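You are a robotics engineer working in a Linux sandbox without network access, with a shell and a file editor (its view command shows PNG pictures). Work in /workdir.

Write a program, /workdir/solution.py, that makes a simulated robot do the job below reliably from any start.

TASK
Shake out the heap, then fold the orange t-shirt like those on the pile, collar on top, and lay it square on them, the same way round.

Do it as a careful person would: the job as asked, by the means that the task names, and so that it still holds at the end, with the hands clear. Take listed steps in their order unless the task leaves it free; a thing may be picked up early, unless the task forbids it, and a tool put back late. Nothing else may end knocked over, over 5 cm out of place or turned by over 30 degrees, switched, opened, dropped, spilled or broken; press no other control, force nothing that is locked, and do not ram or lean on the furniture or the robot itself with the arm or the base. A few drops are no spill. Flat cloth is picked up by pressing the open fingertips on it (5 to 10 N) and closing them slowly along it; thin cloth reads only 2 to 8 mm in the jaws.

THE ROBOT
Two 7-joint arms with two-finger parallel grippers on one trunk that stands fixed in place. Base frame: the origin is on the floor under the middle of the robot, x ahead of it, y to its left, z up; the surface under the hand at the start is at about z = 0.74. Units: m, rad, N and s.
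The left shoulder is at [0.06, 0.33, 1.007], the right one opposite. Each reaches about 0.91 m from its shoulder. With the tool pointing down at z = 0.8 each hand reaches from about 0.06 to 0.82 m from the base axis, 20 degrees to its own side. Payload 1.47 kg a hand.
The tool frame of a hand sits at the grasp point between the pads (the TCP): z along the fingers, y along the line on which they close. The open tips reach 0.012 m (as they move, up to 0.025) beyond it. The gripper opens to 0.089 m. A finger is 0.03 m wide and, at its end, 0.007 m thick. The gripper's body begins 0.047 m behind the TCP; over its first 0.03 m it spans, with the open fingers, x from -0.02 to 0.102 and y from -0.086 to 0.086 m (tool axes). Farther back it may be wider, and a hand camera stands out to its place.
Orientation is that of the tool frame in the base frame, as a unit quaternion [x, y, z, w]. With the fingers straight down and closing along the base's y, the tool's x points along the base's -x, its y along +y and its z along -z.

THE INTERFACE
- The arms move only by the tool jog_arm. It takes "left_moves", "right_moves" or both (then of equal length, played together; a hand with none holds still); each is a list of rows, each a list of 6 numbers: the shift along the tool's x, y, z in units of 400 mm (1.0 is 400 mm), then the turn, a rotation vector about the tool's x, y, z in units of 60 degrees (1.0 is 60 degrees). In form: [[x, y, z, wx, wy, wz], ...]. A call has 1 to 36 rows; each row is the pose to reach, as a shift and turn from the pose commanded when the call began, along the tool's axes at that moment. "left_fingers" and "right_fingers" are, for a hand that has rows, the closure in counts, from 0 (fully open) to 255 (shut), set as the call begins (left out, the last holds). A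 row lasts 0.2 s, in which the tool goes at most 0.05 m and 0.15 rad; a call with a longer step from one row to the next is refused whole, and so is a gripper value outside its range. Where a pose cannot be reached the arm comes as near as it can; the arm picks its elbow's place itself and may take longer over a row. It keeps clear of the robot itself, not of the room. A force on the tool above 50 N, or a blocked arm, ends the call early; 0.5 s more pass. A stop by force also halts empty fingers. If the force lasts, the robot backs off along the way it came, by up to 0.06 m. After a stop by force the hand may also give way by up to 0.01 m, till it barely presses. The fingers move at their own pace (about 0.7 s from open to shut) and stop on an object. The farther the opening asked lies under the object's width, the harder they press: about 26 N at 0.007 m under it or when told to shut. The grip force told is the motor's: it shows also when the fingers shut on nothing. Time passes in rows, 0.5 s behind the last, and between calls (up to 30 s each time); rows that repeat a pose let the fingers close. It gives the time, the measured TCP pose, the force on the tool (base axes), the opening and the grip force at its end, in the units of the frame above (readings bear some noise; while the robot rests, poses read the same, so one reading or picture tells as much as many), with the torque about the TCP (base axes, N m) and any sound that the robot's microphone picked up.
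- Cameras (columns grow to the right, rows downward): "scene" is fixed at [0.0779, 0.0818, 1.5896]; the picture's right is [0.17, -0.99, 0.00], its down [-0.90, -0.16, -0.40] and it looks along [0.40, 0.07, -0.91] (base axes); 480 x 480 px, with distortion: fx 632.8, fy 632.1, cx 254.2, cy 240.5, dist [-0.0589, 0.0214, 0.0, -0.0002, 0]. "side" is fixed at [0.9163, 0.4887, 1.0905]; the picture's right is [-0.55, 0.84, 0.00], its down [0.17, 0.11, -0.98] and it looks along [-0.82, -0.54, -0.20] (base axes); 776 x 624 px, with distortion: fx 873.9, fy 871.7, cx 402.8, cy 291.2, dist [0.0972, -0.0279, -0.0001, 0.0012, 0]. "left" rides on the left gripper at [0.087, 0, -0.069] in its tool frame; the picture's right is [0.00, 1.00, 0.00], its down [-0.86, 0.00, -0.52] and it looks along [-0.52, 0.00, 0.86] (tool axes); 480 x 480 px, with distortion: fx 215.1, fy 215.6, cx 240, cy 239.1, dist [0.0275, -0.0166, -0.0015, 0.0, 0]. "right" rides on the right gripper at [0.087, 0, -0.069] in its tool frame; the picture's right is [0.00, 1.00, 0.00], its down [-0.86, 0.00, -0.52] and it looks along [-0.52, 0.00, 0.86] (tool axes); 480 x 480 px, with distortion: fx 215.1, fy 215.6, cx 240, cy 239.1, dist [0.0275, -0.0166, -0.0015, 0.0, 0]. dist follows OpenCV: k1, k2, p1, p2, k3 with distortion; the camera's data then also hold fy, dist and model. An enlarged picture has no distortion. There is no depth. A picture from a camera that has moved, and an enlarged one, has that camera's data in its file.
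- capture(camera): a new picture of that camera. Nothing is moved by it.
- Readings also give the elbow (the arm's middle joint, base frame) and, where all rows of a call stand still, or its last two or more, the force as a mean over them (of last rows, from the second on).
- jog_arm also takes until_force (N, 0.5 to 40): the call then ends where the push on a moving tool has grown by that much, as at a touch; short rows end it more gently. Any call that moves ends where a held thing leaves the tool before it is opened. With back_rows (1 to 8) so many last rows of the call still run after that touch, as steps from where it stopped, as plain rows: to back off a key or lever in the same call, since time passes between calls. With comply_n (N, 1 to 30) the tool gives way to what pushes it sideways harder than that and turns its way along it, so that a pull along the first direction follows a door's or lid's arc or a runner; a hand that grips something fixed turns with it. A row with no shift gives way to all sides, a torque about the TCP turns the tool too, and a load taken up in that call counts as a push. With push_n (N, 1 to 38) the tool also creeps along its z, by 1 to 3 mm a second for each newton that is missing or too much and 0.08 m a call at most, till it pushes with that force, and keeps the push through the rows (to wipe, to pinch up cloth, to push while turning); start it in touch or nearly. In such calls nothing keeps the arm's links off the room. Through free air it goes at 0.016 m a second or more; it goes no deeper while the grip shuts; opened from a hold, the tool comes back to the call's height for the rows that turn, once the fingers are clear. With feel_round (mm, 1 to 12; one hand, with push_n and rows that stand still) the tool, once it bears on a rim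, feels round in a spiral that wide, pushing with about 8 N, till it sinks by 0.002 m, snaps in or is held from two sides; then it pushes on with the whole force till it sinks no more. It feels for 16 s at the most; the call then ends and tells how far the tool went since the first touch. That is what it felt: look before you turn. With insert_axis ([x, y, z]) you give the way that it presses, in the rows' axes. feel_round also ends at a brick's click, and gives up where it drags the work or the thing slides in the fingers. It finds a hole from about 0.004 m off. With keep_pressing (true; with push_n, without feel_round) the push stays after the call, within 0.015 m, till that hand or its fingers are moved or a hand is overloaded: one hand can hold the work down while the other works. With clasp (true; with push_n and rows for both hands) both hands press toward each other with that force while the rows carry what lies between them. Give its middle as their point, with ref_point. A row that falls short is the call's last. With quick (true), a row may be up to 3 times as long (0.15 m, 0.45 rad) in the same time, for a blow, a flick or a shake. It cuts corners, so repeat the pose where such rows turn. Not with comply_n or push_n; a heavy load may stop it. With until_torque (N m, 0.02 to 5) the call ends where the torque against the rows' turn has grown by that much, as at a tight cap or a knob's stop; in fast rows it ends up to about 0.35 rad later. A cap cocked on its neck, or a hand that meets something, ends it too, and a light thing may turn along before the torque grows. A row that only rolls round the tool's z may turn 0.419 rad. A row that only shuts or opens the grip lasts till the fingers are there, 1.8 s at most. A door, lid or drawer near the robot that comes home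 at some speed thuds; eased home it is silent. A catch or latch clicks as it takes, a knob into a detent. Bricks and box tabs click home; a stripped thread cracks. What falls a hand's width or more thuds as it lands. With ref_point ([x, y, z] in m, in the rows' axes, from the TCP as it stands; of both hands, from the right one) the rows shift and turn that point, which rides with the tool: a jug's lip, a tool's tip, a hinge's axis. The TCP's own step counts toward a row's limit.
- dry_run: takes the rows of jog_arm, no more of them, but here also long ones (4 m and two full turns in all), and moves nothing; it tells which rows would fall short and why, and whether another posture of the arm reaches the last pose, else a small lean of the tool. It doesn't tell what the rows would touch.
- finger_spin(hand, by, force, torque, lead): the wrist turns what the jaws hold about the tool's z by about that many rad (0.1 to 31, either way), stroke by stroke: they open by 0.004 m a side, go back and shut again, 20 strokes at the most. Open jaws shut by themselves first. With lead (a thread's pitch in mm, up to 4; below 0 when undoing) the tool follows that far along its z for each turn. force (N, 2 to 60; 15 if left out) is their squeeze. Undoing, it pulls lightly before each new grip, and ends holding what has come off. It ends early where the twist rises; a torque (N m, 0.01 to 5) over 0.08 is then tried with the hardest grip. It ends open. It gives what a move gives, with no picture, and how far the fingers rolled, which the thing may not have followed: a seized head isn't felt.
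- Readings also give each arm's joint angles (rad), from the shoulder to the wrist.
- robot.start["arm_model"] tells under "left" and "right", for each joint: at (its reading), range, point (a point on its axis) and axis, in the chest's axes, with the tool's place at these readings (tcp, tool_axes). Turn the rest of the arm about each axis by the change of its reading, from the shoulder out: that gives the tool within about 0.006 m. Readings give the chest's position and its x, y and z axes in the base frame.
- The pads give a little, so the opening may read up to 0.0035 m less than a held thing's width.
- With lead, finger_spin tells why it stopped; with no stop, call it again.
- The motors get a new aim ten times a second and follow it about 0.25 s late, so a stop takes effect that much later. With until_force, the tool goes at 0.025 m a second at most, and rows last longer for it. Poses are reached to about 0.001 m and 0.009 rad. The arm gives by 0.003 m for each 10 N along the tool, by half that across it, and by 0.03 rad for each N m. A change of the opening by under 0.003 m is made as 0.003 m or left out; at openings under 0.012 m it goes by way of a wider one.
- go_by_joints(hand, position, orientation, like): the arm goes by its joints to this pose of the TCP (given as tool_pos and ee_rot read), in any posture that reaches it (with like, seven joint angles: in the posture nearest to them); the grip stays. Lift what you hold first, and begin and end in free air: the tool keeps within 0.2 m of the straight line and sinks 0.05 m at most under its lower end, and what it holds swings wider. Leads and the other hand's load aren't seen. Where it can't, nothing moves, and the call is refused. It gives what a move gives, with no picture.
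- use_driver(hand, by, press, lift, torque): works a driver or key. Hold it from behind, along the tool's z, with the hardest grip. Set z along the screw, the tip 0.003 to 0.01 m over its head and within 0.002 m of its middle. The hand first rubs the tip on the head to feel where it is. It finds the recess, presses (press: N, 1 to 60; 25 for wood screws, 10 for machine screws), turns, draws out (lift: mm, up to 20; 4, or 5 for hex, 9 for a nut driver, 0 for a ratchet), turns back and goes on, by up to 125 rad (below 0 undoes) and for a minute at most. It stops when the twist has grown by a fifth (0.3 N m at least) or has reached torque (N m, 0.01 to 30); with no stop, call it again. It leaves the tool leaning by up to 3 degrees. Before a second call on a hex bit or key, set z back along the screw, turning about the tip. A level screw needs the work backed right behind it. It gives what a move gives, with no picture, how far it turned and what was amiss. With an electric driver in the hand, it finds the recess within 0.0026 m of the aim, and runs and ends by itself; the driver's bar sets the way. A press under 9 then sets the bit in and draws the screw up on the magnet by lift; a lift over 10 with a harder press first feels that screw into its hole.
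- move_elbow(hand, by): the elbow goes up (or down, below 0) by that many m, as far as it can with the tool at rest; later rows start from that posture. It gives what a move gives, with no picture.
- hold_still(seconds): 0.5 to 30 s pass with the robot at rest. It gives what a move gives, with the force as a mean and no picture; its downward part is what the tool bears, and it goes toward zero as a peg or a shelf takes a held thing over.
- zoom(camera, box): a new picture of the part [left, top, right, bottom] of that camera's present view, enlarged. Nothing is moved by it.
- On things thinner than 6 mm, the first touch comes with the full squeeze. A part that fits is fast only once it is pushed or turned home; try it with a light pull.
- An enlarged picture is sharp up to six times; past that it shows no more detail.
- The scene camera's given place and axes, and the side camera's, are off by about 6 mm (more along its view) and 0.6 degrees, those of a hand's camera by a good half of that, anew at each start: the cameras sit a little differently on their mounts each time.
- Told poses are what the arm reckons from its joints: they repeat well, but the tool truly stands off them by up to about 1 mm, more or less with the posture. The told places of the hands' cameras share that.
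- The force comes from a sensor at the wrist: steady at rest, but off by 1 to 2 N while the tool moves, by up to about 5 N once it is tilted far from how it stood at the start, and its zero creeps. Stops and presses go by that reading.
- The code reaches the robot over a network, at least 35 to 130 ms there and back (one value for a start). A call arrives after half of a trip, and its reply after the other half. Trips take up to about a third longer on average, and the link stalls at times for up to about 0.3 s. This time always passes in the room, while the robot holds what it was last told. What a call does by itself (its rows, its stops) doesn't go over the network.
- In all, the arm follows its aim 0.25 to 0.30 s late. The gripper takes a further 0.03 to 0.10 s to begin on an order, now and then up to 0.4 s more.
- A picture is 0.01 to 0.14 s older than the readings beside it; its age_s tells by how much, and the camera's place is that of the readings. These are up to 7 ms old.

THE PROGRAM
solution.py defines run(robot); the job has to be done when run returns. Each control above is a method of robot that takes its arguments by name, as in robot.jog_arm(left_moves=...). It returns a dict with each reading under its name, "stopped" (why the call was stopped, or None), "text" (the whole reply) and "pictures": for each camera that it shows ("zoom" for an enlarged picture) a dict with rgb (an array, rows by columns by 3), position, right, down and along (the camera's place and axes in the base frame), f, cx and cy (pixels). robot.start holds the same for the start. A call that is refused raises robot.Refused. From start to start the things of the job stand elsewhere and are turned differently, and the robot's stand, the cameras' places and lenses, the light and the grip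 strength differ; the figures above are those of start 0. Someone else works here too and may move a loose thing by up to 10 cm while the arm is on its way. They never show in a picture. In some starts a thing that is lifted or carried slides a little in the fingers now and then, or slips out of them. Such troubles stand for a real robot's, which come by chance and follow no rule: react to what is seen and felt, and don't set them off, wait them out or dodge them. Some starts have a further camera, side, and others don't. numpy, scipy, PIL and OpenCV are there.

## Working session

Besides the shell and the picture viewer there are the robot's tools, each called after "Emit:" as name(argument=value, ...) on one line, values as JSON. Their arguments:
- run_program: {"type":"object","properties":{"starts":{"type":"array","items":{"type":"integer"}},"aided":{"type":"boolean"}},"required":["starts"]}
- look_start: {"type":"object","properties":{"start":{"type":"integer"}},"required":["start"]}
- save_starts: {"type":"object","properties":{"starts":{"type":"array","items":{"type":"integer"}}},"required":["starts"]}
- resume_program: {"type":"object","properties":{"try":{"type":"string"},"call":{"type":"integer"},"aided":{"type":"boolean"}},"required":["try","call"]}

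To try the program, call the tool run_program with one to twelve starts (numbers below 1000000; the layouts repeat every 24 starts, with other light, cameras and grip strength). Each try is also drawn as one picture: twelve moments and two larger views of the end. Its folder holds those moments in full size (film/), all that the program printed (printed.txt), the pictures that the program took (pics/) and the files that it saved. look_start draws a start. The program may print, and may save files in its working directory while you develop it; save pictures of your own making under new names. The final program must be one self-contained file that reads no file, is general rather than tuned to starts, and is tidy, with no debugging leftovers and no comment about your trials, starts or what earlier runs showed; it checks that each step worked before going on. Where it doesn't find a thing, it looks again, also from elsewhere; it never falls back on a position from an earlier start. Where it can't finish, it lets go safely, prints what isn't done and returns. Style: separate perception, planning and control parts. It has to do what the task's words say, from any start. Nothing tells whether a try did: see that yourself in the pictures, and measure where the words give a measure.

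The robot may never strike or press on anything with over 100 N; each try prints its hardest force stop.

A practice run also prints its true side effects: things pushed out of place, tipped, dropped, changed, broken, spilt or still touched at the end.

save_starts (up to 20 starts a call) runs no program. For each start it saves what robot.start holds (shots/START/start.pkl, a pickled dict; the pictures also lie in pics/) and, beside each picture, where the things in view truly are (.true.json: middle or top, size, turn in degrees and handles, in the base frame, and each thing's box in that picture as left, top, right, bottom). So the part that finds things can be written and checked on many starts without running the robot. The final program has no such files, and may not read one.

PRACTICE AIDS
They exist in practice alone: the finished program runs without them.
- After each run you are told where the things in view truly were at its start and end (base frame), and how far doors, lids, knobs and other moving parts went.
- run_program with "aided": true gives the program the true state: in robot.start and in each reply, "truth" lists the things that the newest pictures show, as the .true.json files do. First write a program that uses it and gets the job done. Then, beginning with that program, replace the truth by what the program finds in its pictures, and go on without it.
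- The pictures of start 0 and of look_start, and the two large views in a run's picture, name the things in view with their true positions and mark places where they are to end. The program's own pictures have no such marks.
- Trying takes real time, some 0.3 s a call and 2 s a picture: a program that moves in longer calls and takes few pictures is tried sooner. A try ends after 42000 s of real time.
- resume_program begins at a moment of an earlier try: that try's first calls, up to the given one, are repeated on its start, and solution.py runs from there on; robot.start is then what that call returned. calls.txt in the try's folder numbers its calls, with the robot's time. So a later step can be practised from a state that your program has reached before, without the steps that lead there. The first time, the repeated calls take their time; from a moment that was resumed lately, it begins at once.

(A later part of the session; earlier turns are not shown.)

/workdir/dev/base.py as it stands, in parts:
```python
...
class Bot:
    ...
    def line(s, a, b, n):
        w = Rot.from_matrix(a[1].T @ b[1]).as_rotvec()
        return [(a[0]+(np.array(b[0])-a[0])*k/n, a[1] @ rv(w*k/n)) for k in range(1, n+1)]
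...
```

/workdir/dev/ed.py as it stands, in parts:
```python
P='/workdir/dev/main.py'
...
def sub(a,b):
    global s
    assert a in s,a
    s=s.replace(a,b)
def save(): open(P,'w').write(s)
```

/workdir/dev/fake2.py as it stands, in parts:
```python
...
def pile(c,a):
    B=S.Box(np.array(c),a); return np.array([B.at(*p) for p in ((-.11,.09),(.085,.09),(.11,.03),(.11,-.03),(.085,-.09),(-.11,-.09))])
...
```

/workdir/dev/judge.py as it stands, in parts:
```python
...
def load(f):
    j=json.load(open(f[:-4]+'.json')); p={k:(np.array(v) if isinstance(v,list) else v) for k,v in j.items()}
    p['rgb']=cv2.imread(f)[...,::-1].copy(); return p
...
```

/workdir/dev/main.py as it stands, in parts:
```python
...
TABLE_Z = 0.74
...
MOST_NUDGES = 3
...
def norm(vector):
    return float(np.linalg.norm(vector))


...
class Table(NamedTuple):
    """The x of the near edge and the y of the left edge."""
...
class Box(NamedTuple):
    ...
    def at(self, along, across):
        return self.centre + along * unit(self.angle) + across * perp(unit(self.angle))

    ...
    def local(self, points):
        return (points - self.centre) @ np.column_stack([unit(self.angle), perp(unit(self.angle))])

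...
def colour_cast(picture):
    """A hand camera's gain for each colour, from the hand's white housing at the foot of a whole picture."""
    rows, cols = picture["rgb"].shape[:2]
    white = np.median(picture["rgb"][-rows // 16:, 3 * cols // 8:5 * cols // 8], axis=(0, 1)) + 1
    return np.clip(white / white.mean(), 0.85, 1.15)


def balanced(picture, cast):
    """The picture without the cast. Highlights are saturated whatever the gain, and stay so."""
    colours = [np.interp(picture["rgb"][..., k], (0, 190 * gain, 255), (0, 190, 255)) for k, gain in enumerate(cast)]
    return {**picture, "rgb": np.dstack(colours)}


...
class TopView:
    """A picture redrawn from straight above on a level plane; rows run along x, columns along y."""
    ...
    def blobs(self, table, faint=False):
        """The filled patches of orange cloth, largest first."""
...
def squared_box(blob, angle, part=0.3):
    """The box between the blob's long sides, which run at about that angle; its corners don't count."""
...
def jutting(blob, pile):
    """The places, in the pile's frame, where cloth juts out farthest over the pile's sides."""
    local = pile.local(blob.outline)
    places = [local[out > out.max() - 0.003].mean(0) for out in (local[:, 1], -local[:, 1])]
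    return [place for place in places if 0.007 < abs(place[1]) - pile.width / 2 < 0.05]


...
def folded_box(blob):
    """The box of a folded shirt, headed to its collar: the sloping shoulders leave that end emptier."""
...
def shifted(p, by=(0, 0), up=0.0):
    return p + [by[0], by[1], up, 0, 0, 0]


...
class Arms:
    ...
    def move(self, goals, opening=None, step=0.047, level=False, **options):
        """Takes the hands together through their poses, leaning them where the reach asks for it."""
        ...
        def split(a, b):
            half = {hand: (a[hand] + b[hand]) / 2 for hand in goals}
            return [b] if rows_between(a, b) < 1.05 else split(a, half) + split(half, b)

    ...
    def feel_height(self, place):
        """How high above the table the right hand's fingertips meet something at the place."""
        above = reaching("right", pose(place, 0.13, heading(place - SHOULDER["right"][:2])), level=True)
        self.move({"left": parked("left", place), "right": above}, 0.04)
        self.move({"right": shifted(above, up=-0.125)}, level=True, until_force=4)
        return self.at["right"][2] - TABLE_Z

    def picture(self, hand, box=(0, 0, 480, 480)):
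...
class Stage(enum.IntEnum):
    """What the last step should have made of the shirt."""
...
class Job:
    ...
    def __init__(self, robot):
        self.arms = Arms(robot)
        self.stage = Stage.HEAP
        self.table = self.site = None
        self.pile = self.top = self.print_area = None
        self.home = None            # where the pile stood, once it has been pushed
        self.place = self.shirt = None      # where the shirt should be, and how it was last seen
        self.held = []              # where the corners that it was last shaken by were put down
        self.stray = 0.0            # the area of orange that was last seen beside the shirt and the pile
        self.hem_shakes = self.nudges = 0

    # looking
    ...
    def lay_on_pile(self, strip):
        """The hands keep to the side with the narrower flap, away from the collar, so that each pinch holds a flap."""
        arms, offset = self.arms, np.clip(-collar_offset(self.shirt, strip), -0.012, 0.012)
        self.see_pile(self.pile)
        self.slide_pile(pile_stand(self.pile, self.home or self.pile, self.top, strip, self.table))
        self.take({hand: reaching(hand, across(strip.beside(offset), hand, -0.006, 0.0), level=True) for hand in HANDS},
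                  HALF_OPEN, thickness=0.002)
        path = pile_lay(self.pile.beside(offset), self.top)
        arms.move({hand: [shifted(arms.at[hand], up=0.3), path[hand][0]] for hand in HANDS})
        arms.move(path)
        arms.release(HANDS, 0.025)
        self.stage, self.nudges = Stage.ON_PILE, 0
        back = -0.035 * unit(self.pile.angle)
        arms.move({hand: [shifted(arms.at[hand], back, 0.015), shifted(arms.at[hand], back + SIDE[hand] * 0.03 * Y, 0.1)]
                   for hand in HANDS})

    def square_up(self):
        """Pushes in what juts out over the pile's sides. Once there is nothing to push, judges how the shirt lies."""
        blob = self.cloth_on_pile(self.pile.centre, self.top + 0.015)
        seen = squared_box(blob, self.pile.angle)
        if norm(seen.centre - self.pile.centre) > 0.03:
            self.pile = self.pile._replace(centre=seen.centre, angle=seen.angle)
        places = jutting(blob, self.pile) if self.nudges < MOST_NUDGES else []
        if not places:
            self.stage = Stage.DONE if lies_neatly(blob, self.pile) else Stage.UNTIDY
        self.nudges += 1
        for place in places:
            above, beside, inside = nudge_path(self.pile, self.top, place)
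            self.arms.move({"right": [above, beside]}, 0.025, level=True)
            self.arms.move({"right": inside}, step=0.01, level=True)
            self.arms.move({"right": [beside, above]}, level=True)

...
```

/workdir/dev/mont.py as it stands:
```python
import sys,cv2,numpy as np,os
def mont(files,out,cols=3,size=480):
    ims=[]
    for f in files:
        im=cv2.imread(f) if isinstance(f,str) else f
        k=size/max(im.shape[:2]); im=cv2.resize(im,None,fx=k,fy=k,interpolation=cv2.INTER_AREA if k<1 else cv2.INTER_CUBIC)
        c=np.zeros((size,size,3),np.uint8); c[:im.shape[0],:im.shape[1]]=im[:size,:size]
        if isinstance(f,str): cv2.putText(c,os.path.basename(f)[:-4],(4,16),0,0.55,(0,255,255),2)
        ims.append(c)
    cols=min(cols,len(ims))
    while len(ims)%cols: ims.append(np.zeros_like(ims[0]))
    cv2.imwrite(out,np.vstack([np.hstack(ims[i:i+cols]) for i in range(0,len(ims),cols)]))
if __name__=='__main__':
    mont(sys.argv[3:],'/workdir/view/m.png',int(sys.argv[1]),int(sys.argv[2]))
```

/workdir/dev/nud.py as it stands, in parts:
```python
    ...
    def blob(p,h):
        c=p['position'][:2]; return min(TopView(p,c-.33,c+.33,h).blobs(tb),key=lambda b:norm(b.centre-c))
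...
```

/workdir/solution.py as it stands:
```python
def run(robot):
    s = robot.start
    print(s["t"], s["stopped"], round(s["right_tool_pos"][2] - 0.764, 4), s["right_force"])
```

```bash
cd /workdir && cp dev/main_042.py solution.py && cat dev/ed.py && cd dev && python3 - <<'E'
from ed import *
sub('''        """How high above the table the right hand's fingertips meet something at the place."""
''','''        """How high above the table something lies at the place. Cloth gives way, so the highest touch counts."""
''')
sub('''        self.move({"right": shifted(above, up=-0.125)}, level=True, until_force=4)
        return self.at["right"][2] - TABLE_Z
''','''        heights = []
        for _ in range(3):
            self.move({"right": shifted(above, up=-0.125)}, level=True, until_force=4)
            heights.append(self.at["right"][2] - TABLE_Z)
            self.move({"right": shifted(self.at["right"], up=0.02)}, level=True)
        return max(heights)
''')
sub('''if 0.007 < abs(place[1]) - pile.width / 2 < 0.05]
''','''if 0.01 < abs(place[1]) - pile.width / 2 < 0.05]


def fold_offset(blob, pile):
    """How far the folded end of the shirt lies to the left of the pile's middle line."""
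    along, aside = pile.local(blob.outline).T
    end = aside[along < along.min() + 0.25 * pile.length]
    return (end.min() + end.max()) / 2
''')
sub('''        self.hem_shakes = self.nudges = 0
''','''        self.offsets = []           # where its folded end lay on the pile before each round of nudges
        self.hem_shakes = 0
''')
sub('''        self.stage, self.nudges = Stage.ON_PILE, 0
''','''        self.stage, self.offsets = Stage.ON_PILE, []
''')
sub('''        """Pushes in what juts out over the pile's sides. Once there is nothing to push, judges how the shirt lies."""
''','''        """Pushes in what juts out over the pile's sides, unless the pile slides along. Then judges how the shirt lies."""
''')
sub('''        places = jutting(blob, self.pile) if self.nudges < MOST_NUDGES else []
''','''        self.offsets.append(fold_offset(blob, self.pile))
        go_on = len(self.offsets) <= MOST_NUDGES and np.ptp(self.offsets) < 0.006
        places = jutting(blob, self.pile) if go_on else []
''')
sub('''        self.nudges += 1
''','')
save()
E
cd .. && diff dev/main_042.py dev/main.py; grep -n "nudges" dev/main.py dev/fake2.py; awk 'length>122' dev/main.py
cat > dev/fo.py <<'E'
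import sys,importlib; sys.path.insert(0,'/workdir/dev')
from chain import *
for run in sys.argv[1].split(','):
    for n in importlib.import_module('truth'+run).T:
        d=f'/workdir/runs/{run}_start{n}'; L=LAY[n%24]; tb=Table(L['near'],L['left'])
        z=[load(f) for f in sorted(glob.glob(d+'/pics/*_zoom.png'))]; cast=colour_cast(z[1]); w=[i for i,p in enumerate(z) if p['f']<280][-1]
        def see(p,h,c): return min(TopView(balanced(p,cast),c-.3,c+.3,h).blobs(tb),key=lambda b:norm(b.centre-c))
        c=z[w+1]['position'][:2]; pb=see(z[w-1],.045,c); c=pb.centre; P=squared_box(pb,folded_box(pb).angle)
        bs=[see(p,.068,c) for p in z[w+1:] if norm(p['position'][:2]-z[w+1]['position'][:2])<.03]
        print(n,round(P.width*500),[(round(1000*fold_offset(b,P),1),[int(1000*p[1]) for p in jutting(b,P)]) for b in bs])
E
python3 dev/fo.py 041,043
```

```text
P='/workdir/dev/main.py'
s=open(P).read()
def rep(a,b,new):
    global s
    i=s.index(a); j=s.index(b,i); s=s[:i]+new+s[j:]
def sub(a,b):
    global s
    assert a in s,a
    s=s.replace(a,b)
def save(): open(P,'w').write(s)
301c301,308
<     return [place for place in places if 0.007 < abs(place[1]) - pile.width / 2 < 0.05]
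---
>     return [place for place in places if 0.01 < abs(place[1]) - pile.width / 2 < 0.05]
> 
> 
> def fold_offset(blob, pile):
>     """How far the folded end of the shirt lies to the left of the pile's middle line."""
>     along, aside = pile.local(blob.outline).T
>     end = aside[along < along.min() + 0.25 * pile.length]
>     return (end.min() + end.max()) / 2
832c839
<         """How high above the table the right hand's fingertips meet something at the place."""
---
>         """How high above the table something lies at the place. Cloth gives way, so the highest touch counts."""
835,836c842,847
<         self.move({"right": shifted(above, up=-0.125)}, level=True, until_force=4)
<         return self.at["right"][2] - TABLE_Z
---
>         heights = []
>         for _ in range(3):
>             self.move({"right": shifted(above, up=-0.125)}, level=True, until_force=4)
>             heights.append(self.at["right"][2] - TABLE_Z)
>             self.move({"right": shifted(self.at["right"], up=0.02)}, level=True)
>         return max(heights)
895c906,907
<         self.hem_shakes = self.nudges = 0
---
>         self.offsets = []           # where its folded end lay on the pile before each round of nudges
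>         self.hem_shakes = 0
1075c1087
<         self.stage, self.nudges = Stage.ON_PILE, 0
---
>         self.stage, self.offsets = Stage.ON_PILE, []
1081c1093
<         """Pushes in what juts out over the pile's sides. Once there is nothing to push, judges how the shirt lies."""
---
>         """Pushes in what juts out over the pile's sides, unless the pile slides along. Then judges how the shirt lies."""
1086c1098,1100
<         places = jutting(blob, self.pile) if self.nudges < MOST_NUDGES else []
---
>         self.offsets.append(fold_offset(blob, self.pile))
>         go_on = len(self.offsets) <= MOST_NUDGES and np.ptp(self.offsets) < 0.006
>         places = jutting(blob, self.pile) if go_on else []
1089d1102
<         self.nudges += 1
dev/main.py:906:        self.offsets = []           # where its folded end lay on the pile before each round of nudges
        unlike_floor = (red > 0.6 * typical) & (hue(self.rgb) < np.clip(np.median(hue(self.rgb[sure])) + 0.07, 0.29, 0.37))
    return both(make, (0.02, 0.06), (0.08, 0.13), (0.15, 0.155), (0.12, 0.105), (0.07, 0.05), (0.035, 0.032), (end, 0.018))
    away = shifted(grip, SIDE[hand] * 0.05 * Y, 0.1) if hand == first else shifted(grip, SIDE[hand] * 0.38 * Y - 0.12 * X, 0.2)
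    return 0.15 ** 2 * swing / math.copysign(max(abs(sideways), 0.01), sideways) - (pile.width / 2 + BOARD_RIM) * slant, slant
    return goal if excess > 0 and in_reach("right", reaching("right", push_path(goal, pile)(0, 0.02), level=True)) else pile
168000 89 [(np.float64(0.6), [])]
168001 89 [(np.float64(-2.7), [-106]), (np.float64(-1.7), []), (np.float64(-1.7), [])]
168002 89 [(np.float64(-0.5), [106, -101]), (np.float64(-0.4), [])]
168005 89 [(np.float64(0.6), [101, -102]), (np.float64(0.4), []), (np.float64(0.4), []), (np.float64(0.1), [])]
168006 88 [(np.float64(2.9), [-99]), (np.float64(2.9), [])]
168008 90 [(np.float64(0.6), []), (np.float64(1.1), [])]
168011 89 [(np.float64(0.7), [106, -103]), (np.float64(0.7), [-99]), (np.float64(0.7), [-99]), (np.float64(0.6), [-99])]
168013 90 [(np.float64(3.0), [102]), (np.float64(3.6), []), (np.float64(3.0), []), (np.float64(3.0), [100])]
168019 90 [(np.float64(0.9), [118]), (np.float64(1.2), [109]), (np.float64(1.8), [109]), (np.float64(1.2), [107])]
168021 89 [(np.float64(-0.8), [102, -99]), (np.float64(-1.1), [])]
168022 90 [(np.float64(1.9), [102, -103]), (np.float64(-0.6), [-100]), (np.float64(3.5), [104]), (np.float64(-3.4), [-104])]
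192000 90 [(np.float64(-0.8), [-107]), (np.float64(-0.6), [-104]), (np.float64(-1.8), [-104]), (np.float64(-0.9), [])]
192001 89 [(np.float64(-0.9), [-102]), (np.float64(-1.4), [-102]), (np.float64(-0.7), []), (np.float64(-0.7), [])]
192002 88 [(np.float64(-1.6), []), (np.float64(-3.0), []), (np.float64(-2.7), [])]
192003 90 [(np.float64(0.3), [104, -101]), (np.float64(0.1), [102]), (np.float64(0.0), [])]
192005 89 [(np.float64(-0.1), [103]), (np.float64(0.1), [])]
192006 88 [(np.float64(-2.0), [101, -112]), (np.float64(14.9), [114]), (np.float64(15.0), [107]), (np.float64(13.0), [104])]
192008 90 [(np.float64(2.6), [104, -100]), (np.float64(2.4), []), (np.float64(2.1), []), (np.float64(2.6), [])]
192011 88 [(np.float64(1.6), [100, -100]), (np.float64(1.7), [])]
192013 89 [(np.float64(1.9), [])]
192019 88 [(np.float64(1.3), [-100]), (np.float64(0.6), []), (np.float64(0.8), []), (np.float64(0.8), [])]
192021 87 [(np.float64(-1.0), []), (np.float64(0.0), []), (np.float64(-2.0), []), (np.float64(7.2), [105])]
192022 89 [(np.float64(-0.8), [101, -109]), (np.float64(-0.2), [-101]), (np.float64(-0.3), []), (np.float64(0.2), [])]
```

```bash
cd /workdir && grep -c "fold_offset" dev/main.py && cp dev/main.py dev/main_048.py && cp dev/main.py solution.py && timeout 500 python3 dev/fake2.py 0 1 19 2>&1 | tail -12 | cut -c1-200; cat mk2.sh; cmp solution.py dev/main_048.py
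```

```text
2
The shirt lies folded on the pile.
0 280 ok []
The shirt lies folded on the pile.
1 195 ok []
The shirt lies folded on the pile.
19 201 ok []
#!/bin/bash
cat dev/main.py dev/lay.py dev/wrap.py "$@" > solution.py; python3 -m py_compile solution.py
```

Emit:
run_program(starts=[192004,192007,192009,192010,192012,192014,192015,192016,192017,192018,192020,192023])

```text
start 192004: the program ran to its end; ended at 264 s after 119 calls; force stops 0; side effects: none; picture: runs/048_start192004/film.png
truly, at the start (base frame, m): orange t-shirt middle [0.378, -0.086, 0.772], its own corners (two of the hem, then the upper outer ends) [[0.394, -0.164, 0.741], [0.376, -0.094, 0.741], [0.469, -0.023, 0.741], [0.31, -0.152, 0.741]], the middle of its top edge [0.388, 0.0, 0.745], 20% lying open
truly, at the end (base frame, m): orange t-shirt middle [0.407, -0.531, 0.809], its own corners (two of the hem, then the upper outer ends) [[0.479, -0.442, 0.796], [0.495, -0.538, 0.822], [0.456, -0.497, 0.809], [0.466, -0.535, 0.81]], the middle of its top edge [0.51, -0.506, 0.796], 27% lying open; folded orange t-shirt middle [0.416, -0.527, 0.783], turned -72.0 degrees; folded orange t-shirt middle [0.414, -0.531, 0.762], turned -74.0 degrees; pile board middle [0.411, -0.531, 0.746], turned -73.0 degrees
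The shirt lies folded on the pile.

start 192007: the program ran to its end; ended at 285 s after 128 calls; force stops 0; side effects: none; picture: runs/048_start192007/film.png
truly, at the start (base frame, m): orange t-shirt middle [0.434, -0.052, 0.772], its own corners (two of the hem, then the upper outer ends) [[0.406, -0.126, 0.741], [0.428, -0.056, 0.741], [0.544, -0.047, 0.741], [0.341, -0.07, 0.741]], the middle of its top edge [0.488, 0.016, 0.745], 20% lying open; folded orange t-shirt middle [0.435, -0.423, 0.783], turned -100.0 degrees; folded orange t-shirt middle [0.432, -0.425, 0.762], turned -101.0 degrees; pile board middle [0.429, -0.424, 0.746], turned -100.0 degrees
truly, at the end (base frame, m): orange t-shirt middle [0.429, -0.411, 0.809], its own corners (two of the hem, then the upper outer ends) [[0.54, -0.366, 0.799], [0.512, -0.488, 0.812], [0.476, -0.414, 0.826], [0.453, -0.44, 0.802]], the middle of its top edge [0.536, -0.426, 0.797], 27% lying open; folded orange t-shirt middle [0.439, -0.413, 0.783], turned -97.0 degrees; folded orange t-shirt middle [0.436, -0.416, 0.762], turned -98.0 degrees; pile board middle [0.433, -0.415, 0.746], turned -98.0 degrees
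The shirt lies folded on the pile.

start 192009: the program ran to its end; ended at 239 s after 113 calls; force stops 0; side effects: none; picture: runs/048_start192009/film.png
truly, at the start (base frame, m): orange t-shirt middle [0.424, 0.049, 0.772], its own corners (two of the hem, then the upper outer ends) [[0.441, -0.028, 0.741], [0.422, 0.042, 0.741], [0.514, 0.113, 0.741], [0.357, -0.016, 0.741]], the middle of its top edge [0.434, 0.136, 0.745], 21% lying open; folded orange t-shirt middle [0.494, -0.485, 0.783], turned -93.0 degrees; folded orange t-shirt middle [0.492, -0.488, 0.762], turned -94.0 degrees; pile board middle [0.489, -0.487, 0.746], turned -93.0 degrees
truly, at the end (base frame, m): orange t-shirt middle [0.487, -0.474, 0.808], its own corners (two of the hem, then the upper outer ends) [[0.586, -0.423, 0.815], [0.582, -0.525, 0.801], [0.511, -0.45, 0.817], [0.507, -0.493, 0.803]], the middle of its top edge [0.599, -0.476, 0.795], 27% lying open; folded orange t-shirt middle [0.497, -0.477, 0.783], turned -91.0 degrees; folded orange t-shirt middle [0.494, -0.48, 0.762], turned -92.0 degrees; pile board middle [0.491, -0.479, 0.746], turned -91.0 degrees
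The shirt lies folded on the pile.

start 192010: the program ran to its end; ended at 275 s after 125 calls; force stops 0; side effects: none; picture: runs/048_start192010/film.png
truly, at the start (base frame, m): orange t-shirt middle [0.605, -0.088, 0.772], its own corners (two of the hem, then the upper outer ends) [[0.622, -0.165, 0.741], [0.603, -0.095, 0.741], [0.696, -0.024, 0.741], [0.537, -0.153, 0.741]], the middle of its top edge [0.615, -0.001, 0.745], 21% lying open; folded orange t-shirt middle [0.565, -0.483, 0.783], turned -73.0 degrees; folded orange t-shirt middle [0.563, -0.486, 0.762], turned -74.0 degrees
truly, at the end (base frame, m): orange t-shirt middle [0.555, -0.48, 0.81], its own corners (two of the hem, then the upper outer ends) [[0.631, -0.397, 0.795], [0.634, -0.499, 0.808], [0.615, -0.465, 0.807], [0.601, -0.479, 0.809]], the middle of its top edge [0.662, -0.445, 0.795], 27% lying open; folded orange t-shirt middle [0.564, -0.474, 0.783], turned -71.0 degrees; folded orange t-shirt middle [0.562, -0.478, 0.762], turned -72.0 degrees; pile board middle [0.559, -0.478, 0.746], turned -72.0 degrees
The shirt lies folded on the pile.

start 192012: the program ran to its end; ended at 251 s after 116 calls; force stops 0; side effects: none; picture: runs/048_start192012/film.png
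truly, at the start (base frame, m): orange t-shirt middle [0.547, -0.048, 0.772], its own corners (two of the hem, then the upper outer ends) [[0.539, -0.127, 0.741], [0.543, -0.054, 0.741], [0.652, -0.015, 0.741], [0.463, -0.09, 0.741]], the middle of its top edge [0.583, 0.031, 0.745], 20% lying open; folded orange t-shirt middle [0.524, -0.505, 0.783], turned -117.0 degrees; folded orange t-shirt middle [0.521, -0.507, 0.762], turned -118.0 degrees; pile board middle [0.518, -0.505, 0.746], turned -118.0 degrees
truly, at the end (base frame, m): orange t-shirt middle [0.517, -0.5, 0.81], its own corners (two of the hem, then the upper outer ends) [[0.626, -0.512, 0.804], [0.581, -0.581, 0.8], [0.575, -0.49, 0.815], [0.537, -0.543, 0.814]], the middle of its top edge [0.616, -0.55, 0.795], 27% lying open; folded orange t-shirt middle [0.526, -0.502, 0.783], turned -116.0 degrees; folded orange t-shirt middle [0.522, -0.503, 0.762], turned -117.0 degrees; pile board middle [0.519, -0.501, 0.746], turned -117.0 degrees
The shirt lies folded on the pile.

start 192014: the program ran to its end; ended at 255 s after 118 calls; force stops 0; side effects: none; picture: runs/048_start192014/film.png
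truly, at the start (base frame, m): orange t-shirt middle [0.463, -0.087, 0.772], its own corners (two of the hem, then the upper outer ends) [[0.448, -0.165, 0.741], [0.458, -0.093, 0.741], [0.57, -0.062, 0.741], [0.375, -0.122, 0.741]], the middle of its top edge [0.504, -0.011, 0.745], 21% lying open; folded orange t-shirt middle [0.509, -0.467, 0.783], turned -107.0 degrees; folded orange t-shirt middle [0.505, -0.469, 0.762], turned -108.0 degrees; pile board middle [0.503, -0.468, 0.746], turned -108.0 degrees
truly, at the end (base frame, m): orange t-shirt middle [0.499, -0.452, 0.809], its own corners (two of the hem, then the upper outer ends) [[0.579, -0.451, 0.807], [0.578, -0.516, 0.813], [0.56, -0.43, 0.824], [0.54, -0.477, 0.802]], the middle of its top edge [0.6, -0.492, 0.795], 28% lying open; folded orange t-shirt middle [0.511, -0.457, 0.783], turned -106.0 degrees; folded orange t-shirt middle [0.507, -0.459, 0.762], turned -107.0 degrees; pile board middle [0.504, -0.457, 0.746], turned -106.0 degrees
The shirt lies folded on the pile.

start 192015: the program ran to its end; ended at 274 s after 120 calls; force stops 0; side effects: none; picture: runs/048_start192015/film.png
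truly, at the start (base frame, m): orange t-shirt middle [0.617, 0.073, 0.772], its own corners (two of the hem, then the upper outer ends) [[0.647, -0.001, 0.741], [0.616, 0.065, 0.741], [0.695, 0.151, 0.741], [0.562, -0.004, 0.741]], the middle of its top edge [0.612, 0.159, 0.745], 21% lying open; folded orange t-shirt middle [0.624, -0.452, 0.783], turned -64.0 degrees
truly, at the end (base frame, m): orange t-shirt middle [0.615, -0.447, 0.808], its own corners (two of the hem, then the upper outer ends) [[0.668, -0.359, 0.806], [0.713, -0.428, 0.809], [0.655, -0.412, 0.813], [0.667, -0.428, 0.804]], the middle of its top edge [0.72, -0.41, 0.796], 28% lying open; folded orange t-shirt middle [0.622, -0.445, 0.783], turned -63.0 degrees; folded orange t-shirt middle [0.621, -0.449, 0.762], turned -64.0 degrees; pile board middle [0.618, -0.45, 0.746], turned -63.0 degrees
The shirt lies folded on the pile.

start 192016: the program ran to its end; ended at 254 s after 112 calls; force stops 0; side effects: none; picture: runs/048_start192016/film.png
truly, at the start (base frame, m): orange t-shirt middle [0.475, 0.053, 0.772], its own corners (two of the hem, then the upper outer ends) [[0.483, -0.026, 0.741], [0.471, 0.046, 0.741], [0.571, 0.106, 0.741], [0.4, -0.006, 0.741]], the middle of its top edge [0.494, 0.137, 0.745], 21% lying open; folded orange t-shirt middle [0.497, -0.404, 0.783], turned -75.0 degrees
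truly, at the end (base frame, m): orange t-shirt middle [0.486, -0.393, 0.808], its own corners (two of the hem, then the upper outer ends) [[0.566, -0.299, 0.804], [0.57, -0.389, 0.818], [0.518, -0.347, 0.815], [0.525, -0.372, 0.803]], the middle of its top edge [0.59, -0.363, 0.795], 27% lying open; folded orange t-shirt middle [0.498, -0.392, 0.783], turned -73.0 degrees; folded orange t-shirt middle [0.496, -0.396, 0.762], turned -74.0 degrees; pile board middle [0.493, -0.396, 0.746], turned -74.0 degrees
The shirt lies folded on the pile.

start 192017: the program ran to its end; ended at 266 s after 122 calls; force stops 0; side effects: none; picture: runs/048_start192017/film.png
truly, at the start (base frame, m): orange t-shirt middle [0.45, -0.111, 0.772], its own corners (two of the hem, then the upper outer ends) [[0.47, -0.188, 0.741], [0.448, -0.118, 0.741], [0.538, -0.044, 0.741], [0.385, -0.179, 0.741]], the middle of its top edge [0.457, -0.024, 0.745], 21% lying open; folded orange t-shirt middle [0.493, -0.583, 0.783], turned -96.0 degrees; folded orange t-shirt middle [0.49, -0.585, 0.762], turned -98.0 degrees; pile board middle [0.488, -0.584, 0.746], turned -97.0 degrees
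truly, at the end (base frame, m): orange t-shirt middle [0.483, -0.572, 0.81], its own corners (two of the hem, then the upper outer ends) [[0.585, -0.531, 0.795], [0.546, -0.613, 0.827], [0.535, -0.574, 0.816], [0.526, -0.576, 0.805]], the middle of its top edge [0.588, -0.586, 0.795], 27% lying open; folded orange t-shirt middle [0.493, -0.574, 0.783], turned -95.0 degrees; folded orange t-shirt middle [0.49, -0.577, 0.762], turned -96.0 degrees; pile board middle [0.487, -0.576, 0.746], turned -95.0 degrees
The shirt lies folded on the pile.

start 192018: the program ran to its end; ended at 248 s after 112 calls; force stops 0; side effects: none; picture: runs/048_start192018/film.png
truly, at the start (base frame, m): orange t-shirt middle [0.406, -0.127, 0.772], its own corners (two of the hem, then the upper outer ends) [[0.411, -0.206, 0.741], [0.402, -0.134, 0.741], [0.504, -0.077, 0.741], [0.329, -0.182, 0.741]], the middle of its top edge [0.428, -0.043, 0.745], 21% lying open; folded orange t-shirt middle [0.534, -0.53, 0.783], turned -71.0 degrees; folded orange t-shirt middle [0.532, -0.534, 0.762], turned -72.0 degrees; pile board middle [0.529, -0.534, 0.746], turned -72.0 degrees
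truly, at the end (base frame, m): orange t-shirt middle [0.523, -0.525, 0.808], its own corners (two of the hem, then the upper outer ends) [[0.586, -0.443, 0.818], [0.61, -0.544, 0.822], [0.55, -0.504, 0.811], [0.553, -0.526, 0.809]], the middle of its top edge [0.631, -0.483, 0.795], 28% lying open; folded orange t-shirt middle [0.531, -0.524, 0.783], turned -69.0 degrees; folded orange t-shirt middle [0.53, -0.527, 0.762], turned -71.0 degrees; pile board middle [0.527, -0.527, 0.746], turned -70.0 degrees
The shirt lies folded on the pile.

start 192020: the program ran to its end; ended at 278 s after 128 calls; force stops 0; side effects: none; picture: runs/048_start192020/film.png
truly, at the start (base frame, m): orange t-shirt middle [0.396, -0.129, 0.772], its own corners (two of the hem, then the upper outer ends) [[0.385, -0.208, 0.741], [0.392, -0.135, 0.741], [0.503, -0.1, 0.741], [0.31, -0.168, 0.741]], the middle of its top edge [0.435, -0.052, 0.745], 20% lying open
truly, at the end (base frame, m): orange t-shirt middle [0.423, -0.581, 0.808], its own corners (two of the hem, then the upper outer ends) [[0.497, -0.5, 0.803], [0.522, -0.59, 0.807], [0.446, -0.539, 0.814], [0.467, -0.574, 0.808]], the middle of its top edge [0.531, -0.547, 0.795], 28% lying open; folded orange t-shirt middle [0.433, -0.581, 0.783], turned -72.0 degrees; folded orange t-shirt middle [0.431, -0.584, 0.762], turned -74.0 degrees; pile board middle [0.429, -0.585, 0.746], turned -73.0 degrees
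A step did not work: an arm was stopped: stopped in row 3 (right hand): the held thing left the tool; the commanded pose is now the measured one
The shirt lies folded on the pile.

start 192023: the program ran to its end; ended at 264 s after 121 calls; force stops 0; side effects: none; picture: runs/048_start192023/film.png
truly, at the start (base frame, m): orange t-shirt middle [0.379, -0.111, 0.772], its own corners (two of the hem, then the upper outer ends) [[0.403, -0.187, 0.741], [0.377, -0.119, 0.741], [0.463, -0.039, 0.741], [0.318, -0.184, 0.741]], the middle of its top edge [0.381, -0.025, 0.745], 21% lying open; folded orange t-shirt middle [0.567, -0.474, 0.783], turned -84.0 degrees; folded orange t-shirt middle [0.564, -0.477, 0.762], turned -85.0 degrees
truly, at the end (base frame, m): orange t-shirt middle [0.555, -0.464, 0.808], its own corners (two of the hem, then the upper outer ends) [[0.633, -0.372, 0.804], [0.653, -0.487, 0.808], [0.613, -0.426, 0.807], [0.582, -0.472, 0.807]], the middle of its top edge [0.663, -0.444, 0.796], 28% lying open; folded orange t-shirt middle [0.566, -0.463, 0.783], turned -82.0 degrees; folded orange t-shirt middle [0.564, -0.466, 0.762], turned -83.0 degrees; pile board middle [0.561, -0.466, 0.746], turned -82.0 degrees
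The shirt lies folded on the pile.
```

```bash
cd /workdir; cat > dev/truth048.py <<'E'
T={192004:(('top',.416,-.527,-72),(.51,-.506)),192007:(('top',.439,-.413,-97),(.536,-.426)),192009:(('top',.497,-.477,-91),(.599,-.476)),
192010:(('top',.564,-.474,-71),(.662,-.445)),192012:(('top',.526,-.502,-116),(.616,-.55)),192014:(('top',.511,-.457,-106),(.6,-.492)),
192015:(('top',.622,-.445,-63),(.72,-.41)),192016:(('top',.498,-.392,-73),(.59,-.363)),192017:(('top',.493,-.574,-95),(.588,-.586)),
192018:(('top',.531,-.524,-69),(.631,-.483)),192020:(('top',.433,-.581,-72),(.531,-.547)),192023:(('top',.566,-.463,-82),(.663,-.444))}
E
python3 dev/judge.py 048; python3 dev/fo.py 048 | sed 's/np.float64//g'; cat runs/048_start192020/calls.txt | tr '\n' ';' | cut -c1-3000
```

```text
192004 size [226, 194] ends [-120, 107] sides [98, -96] L [89, 91, 97, 94] R [-87, -94, -91, -94] neck [96, -9] turn 1.6 fill 0.89
192007 size [229, 201] ends [-115, 114] sides [103, -98] L [93, 95, 100, 102] R [-90, -93, -98, -91] neck [98, -1] turn 1.8 fill 0.88
192009 size [233, 192] ends [-115, 117] sides [97, -95] L [83, 89, 95, 96] R [-86, -88, -94, -91] neck [102, 3] turn 0.6 fill 0.89
192010 size [223, 192] ends [-118, 105] sides [96, -96] L [87, 90, 93, 93] R [-89, -93, -96, -93] neck [102, -4] turn -0.2 fill 0.9
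192012 size [224, 185] ends [-113, 111] sides [90, -95] L [86, 87, 89, 87] R [-83, -90, -92, -94] neck [102, -4] turn -1.6 fill 0.91
192014 size [228, 191] ends [-125, 103] sides [97, -94] L [90, 92, 97, 94] R [-84, -88, -92, -92] neck [95, -9] turn -0.1 fill 0.89
192015 size [223, 195] ends [-116, 107] sides [102, -94] L [93, 95, 101, 100] R [-81, -90, -92, -92] neck [103, -13] turn 0.3 fill 0.9
192016 size [236, 196] ends [-119, 117] sides [106, -90] L [89, 94, 103, 104] R [-79, -85, -89, -88] neck [96, 1] turn 2.0 fill 0.89
192017 size [227, 194] ends [-126, 101] sides [100, -93] L [91, 95, 99, 100] R [-93, -90, -90, -87] neck [96, -4] turn 1.7 fill 0.9
192018 size [229, 201] ends [-109, 119] sides [104, -97] L [90, 94, 100, 101] R [-87, -91, -97, -90] neck [108, 2] turn 1.9 fill 0.88
192020 size [231, 198] ends [-118, 113] sides [101, -97] L [92, 94, 100, 101] R [-82, -90, -96, -95] neck [104, 2] turn -0.3 fill 0.89
192023 size [234, 198] ends [-114, 120] sides [103, -95] L [84, 96, 99, 102] R [-93, -93, -91, -91] neck [99, 5] turn 2.8 fill 0.89
192004 88 [((0.1), [-100]), ((0.2), [])]
192007 89 [((-1.4), [-110]), ((-0.8), [-103]), ((-0.8), [-101]), ((-0.8), [-100])]
192009 89 [((0.3), [])]
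192010 88 [((-1.8), [-112]), ((-1.3), [-99]), ((-1.5), [])]
192012 87 [((-1.0), [])]
192014 89 [((2.3), [])]
192015 89 [((1.3), [102, -106]), ((1.2), [])]
192016 90 [((-0.7), [])]
192017 89 [((1.3), [101, -101]), ((1.1), [])]
192018 88 [((0.5), [-98])]
1 0.8 s jog_arm;2 6.3 s jog_arm;3 6.4 s zoom;4 6.6 s zoom;5 10.2 s jog_arm;6 14.3 s jog_arm;7 15.3 s jog_arm;8 17.1 s jog_arm;9 18.1 s jog_arm;10 20.4 s jog_arm;11 22.1 s jog_arm;12 24.5 s jog_arm;13 26.3 s go_by_joints;14 26.4 s zoom;15 29.9 s jog_arm;16 32.9 s go_by_joints;17 33.0 s zoom;18 37.0 s jog_arm;19 40.2 s go_by_joints;20 40.3 s zoom;21 46.1 s jog_arm;22 46.2 s zoom;23 47.5 s jog_arm;24 49.2 s go_by_joints;25 50.9 s jog_arm;26 53.1 s jog_arm;27 56.0 s jog_arm;28 59.9 s jog_arm;29 61.6 s jog_arm;30 66.5 s jog_arm;31 67.7 s jog_arm;32 70.9 s jog_arm;33 74.9 s jog_arm;34 77.7 s go_by_joints;35 77.9 s zoom;36 80.0 s jog_arm;37 80.1 s zoom;38 81.6 s jog_arm;39 82.8 s jog_arm;40 88.7 s jog_arm;41 90.1 s jog_arm;42 92.5 s jog_arm;43 93.8 s jog_arm;44 99.6 s jog_arm;45 104.5 s jog_arm;46 106.2 s jog_arm;47 108.0 s jog_arm;48 111.6 s jog_arm;49 112.8 s jog_arm;50 116.5 s jog_arm;51 118.2 s go_by_joints;52 120.0 s go_by_joints;53 120.2 s zoom;54 122.2 s jog_arm;55 122.3 s zoom;56 123.8 s jog_arm;57 125.5 s jog_arm;58 131.4 s jog_arm;59 133.0 s jog_arm;60 135.4 s jog_arm;61 136.6 s jog_arm;62 137.5 s jog_arm;63 139.9 s jog_arm;64 144.0 s jog_arm;65 145.6 s jog_arm;66 147.4 s jog_arm;67 150.8 s jog_arm;68 153.7 s jog_arm;69 154.8 s jog_arm;70 157.4 s jog_arm;71 160.2 s jog_arm;72 160.3 s zoom;73 163.1 s jog_arm;74 163.2 s zoom;75 164.7 s jog_arm;76 165.9 s jog_arm;77 171.8 s jog_arm;78 173.2 s jog_arm;79 176.2 s jog_arm;80 178.2 s jog_arm;81 179.1 s jog_arm;82 184.9 s jog_arm;83 188.1 s jog_arm;84 189.8 s jog_arm;85 190.9 s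 jog_arm;86 194.0 s jog_arm;87 194.8 s jog_arm;88 196.6 s jog_arm;89 198.6 s jog_arm;90 200.9 s jog_arm;91 201.0 s zoom;92 204.6 s jog_arm;93 206.6 s go_by_joints;94 208.7 s go_by_joints;95 208.8 s zoom;96 213.0 s jog_arm;97 216.3 s jog_arm;98 217.7 s jog_arm;99 221.6 s jog_arm;100 221.7 s zoom;101 224.9 s jog_arm;102 225.1 s zoom;103 226.5 s jog_arm;104 227.9 s go_by_joints;105 229.1 s jog_arm;106 235.0 s jog_arm;107 239.2 s jog_arm;108 242.4 s jog_arm;109 243.4 s jog_arm;110 244.8 s jog_arm;111 248.1 s jog_arm;112 249.7 s go_by_joints;113 249.9 s zoom;114 254.2 s jog_arm;115 257.5 s jog_arm;116 258.6 s jog_arm;117 259.8 s jog_arm;118 263.3 s jog_arm;119 267.7 s jog_arm;120 269.0 s jog_arm;121 270.0 s jog_arm;122 270.1 s zoom;123 273.1 s jog_arm;124 273.2 s zoom;125 273.4 s zoom;126 276.3 s jog_arm;127 278.0 s go_by_joints;128 278.1 s zoom;Traceback (most recent call last):
  File "/workdir/dev/fo.py", line 8, in <module>
    c=z[w+1]['position'][:2]; pb=see(z[w-1],.045,c); c=pb.centre; P=squared_box(pb,folded_box(pb).angle)
                                 ~~~^^^^^^^^^^^^^^^
  File "/workdir/dev/fo.py", line 7, in see
    def see(p,h,c): return min(TopView(balanced(p,cast),c-.3,c+.3,h).blobs(tb),key=lambda b:norm(b.centre-c))
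                           ~~~^^^^^^^^^^^^^^^^^^^^^^^^^^^^^^^^^^^^^^^^^^^^^^^^^^^^^^^^^^^^^^^^^^^^^^^^^^^^^^^
ValueError: min() iterable argument is empty
```

View /workdir/view/m.png

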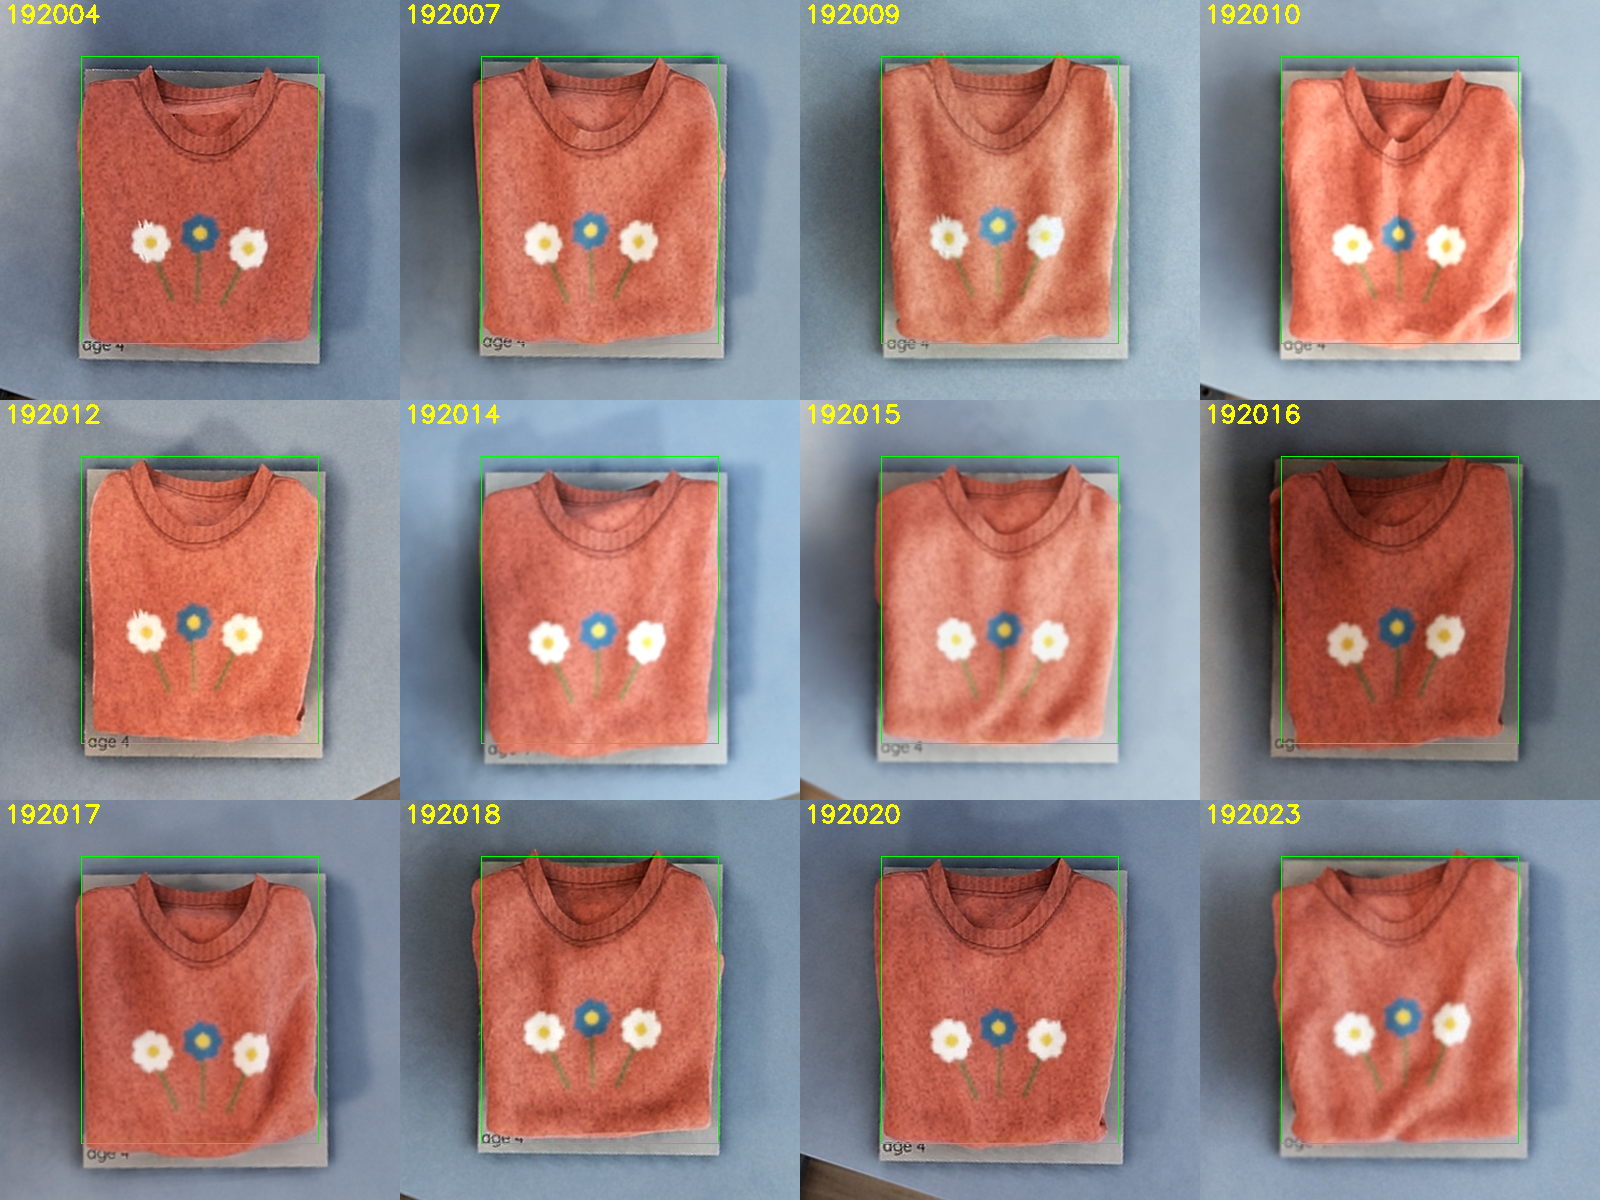

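```bash
cd /workdir; ls runs/048_start192020/pics/*.png | tail -8; python3 dev/mont.py 3 480 $(ls runs/048_start192020/pics/*_zoom.png | tail -6); for f in $(ls runs/048_start192020/pics/*_zoom.json | tail -6); do python3 -c "
import json,sys; j=json.load(open('$f')); print([round(x,3) for x in j['position']], round(j['f']))"; done
```

```text
runs/048_start192020/pics/121_zoom.png
runs/048_start192020/pics/127_zoom.png
runs/048_start192020/pics/130_zoom.png
runs/048_start192020/pics/142_zoom.png
runs/048_start192020/pics/153_zoom.png
runs/048_start192020/pics/155_zoom.png
runs/048_start192020/pics/156_zoom.png
runs/048_start192020/pics/159_zoom.png
[0.465, -0.276, 0.992] 203
[0.348, -0.374, 1.241] 345
[0.348, -0.373, 1.243] 345
[0.48, 0.249, 1.303] 203
[0.48, -0.329, 1.303] 203
[0.38, -0.613, 1.243] 345
```

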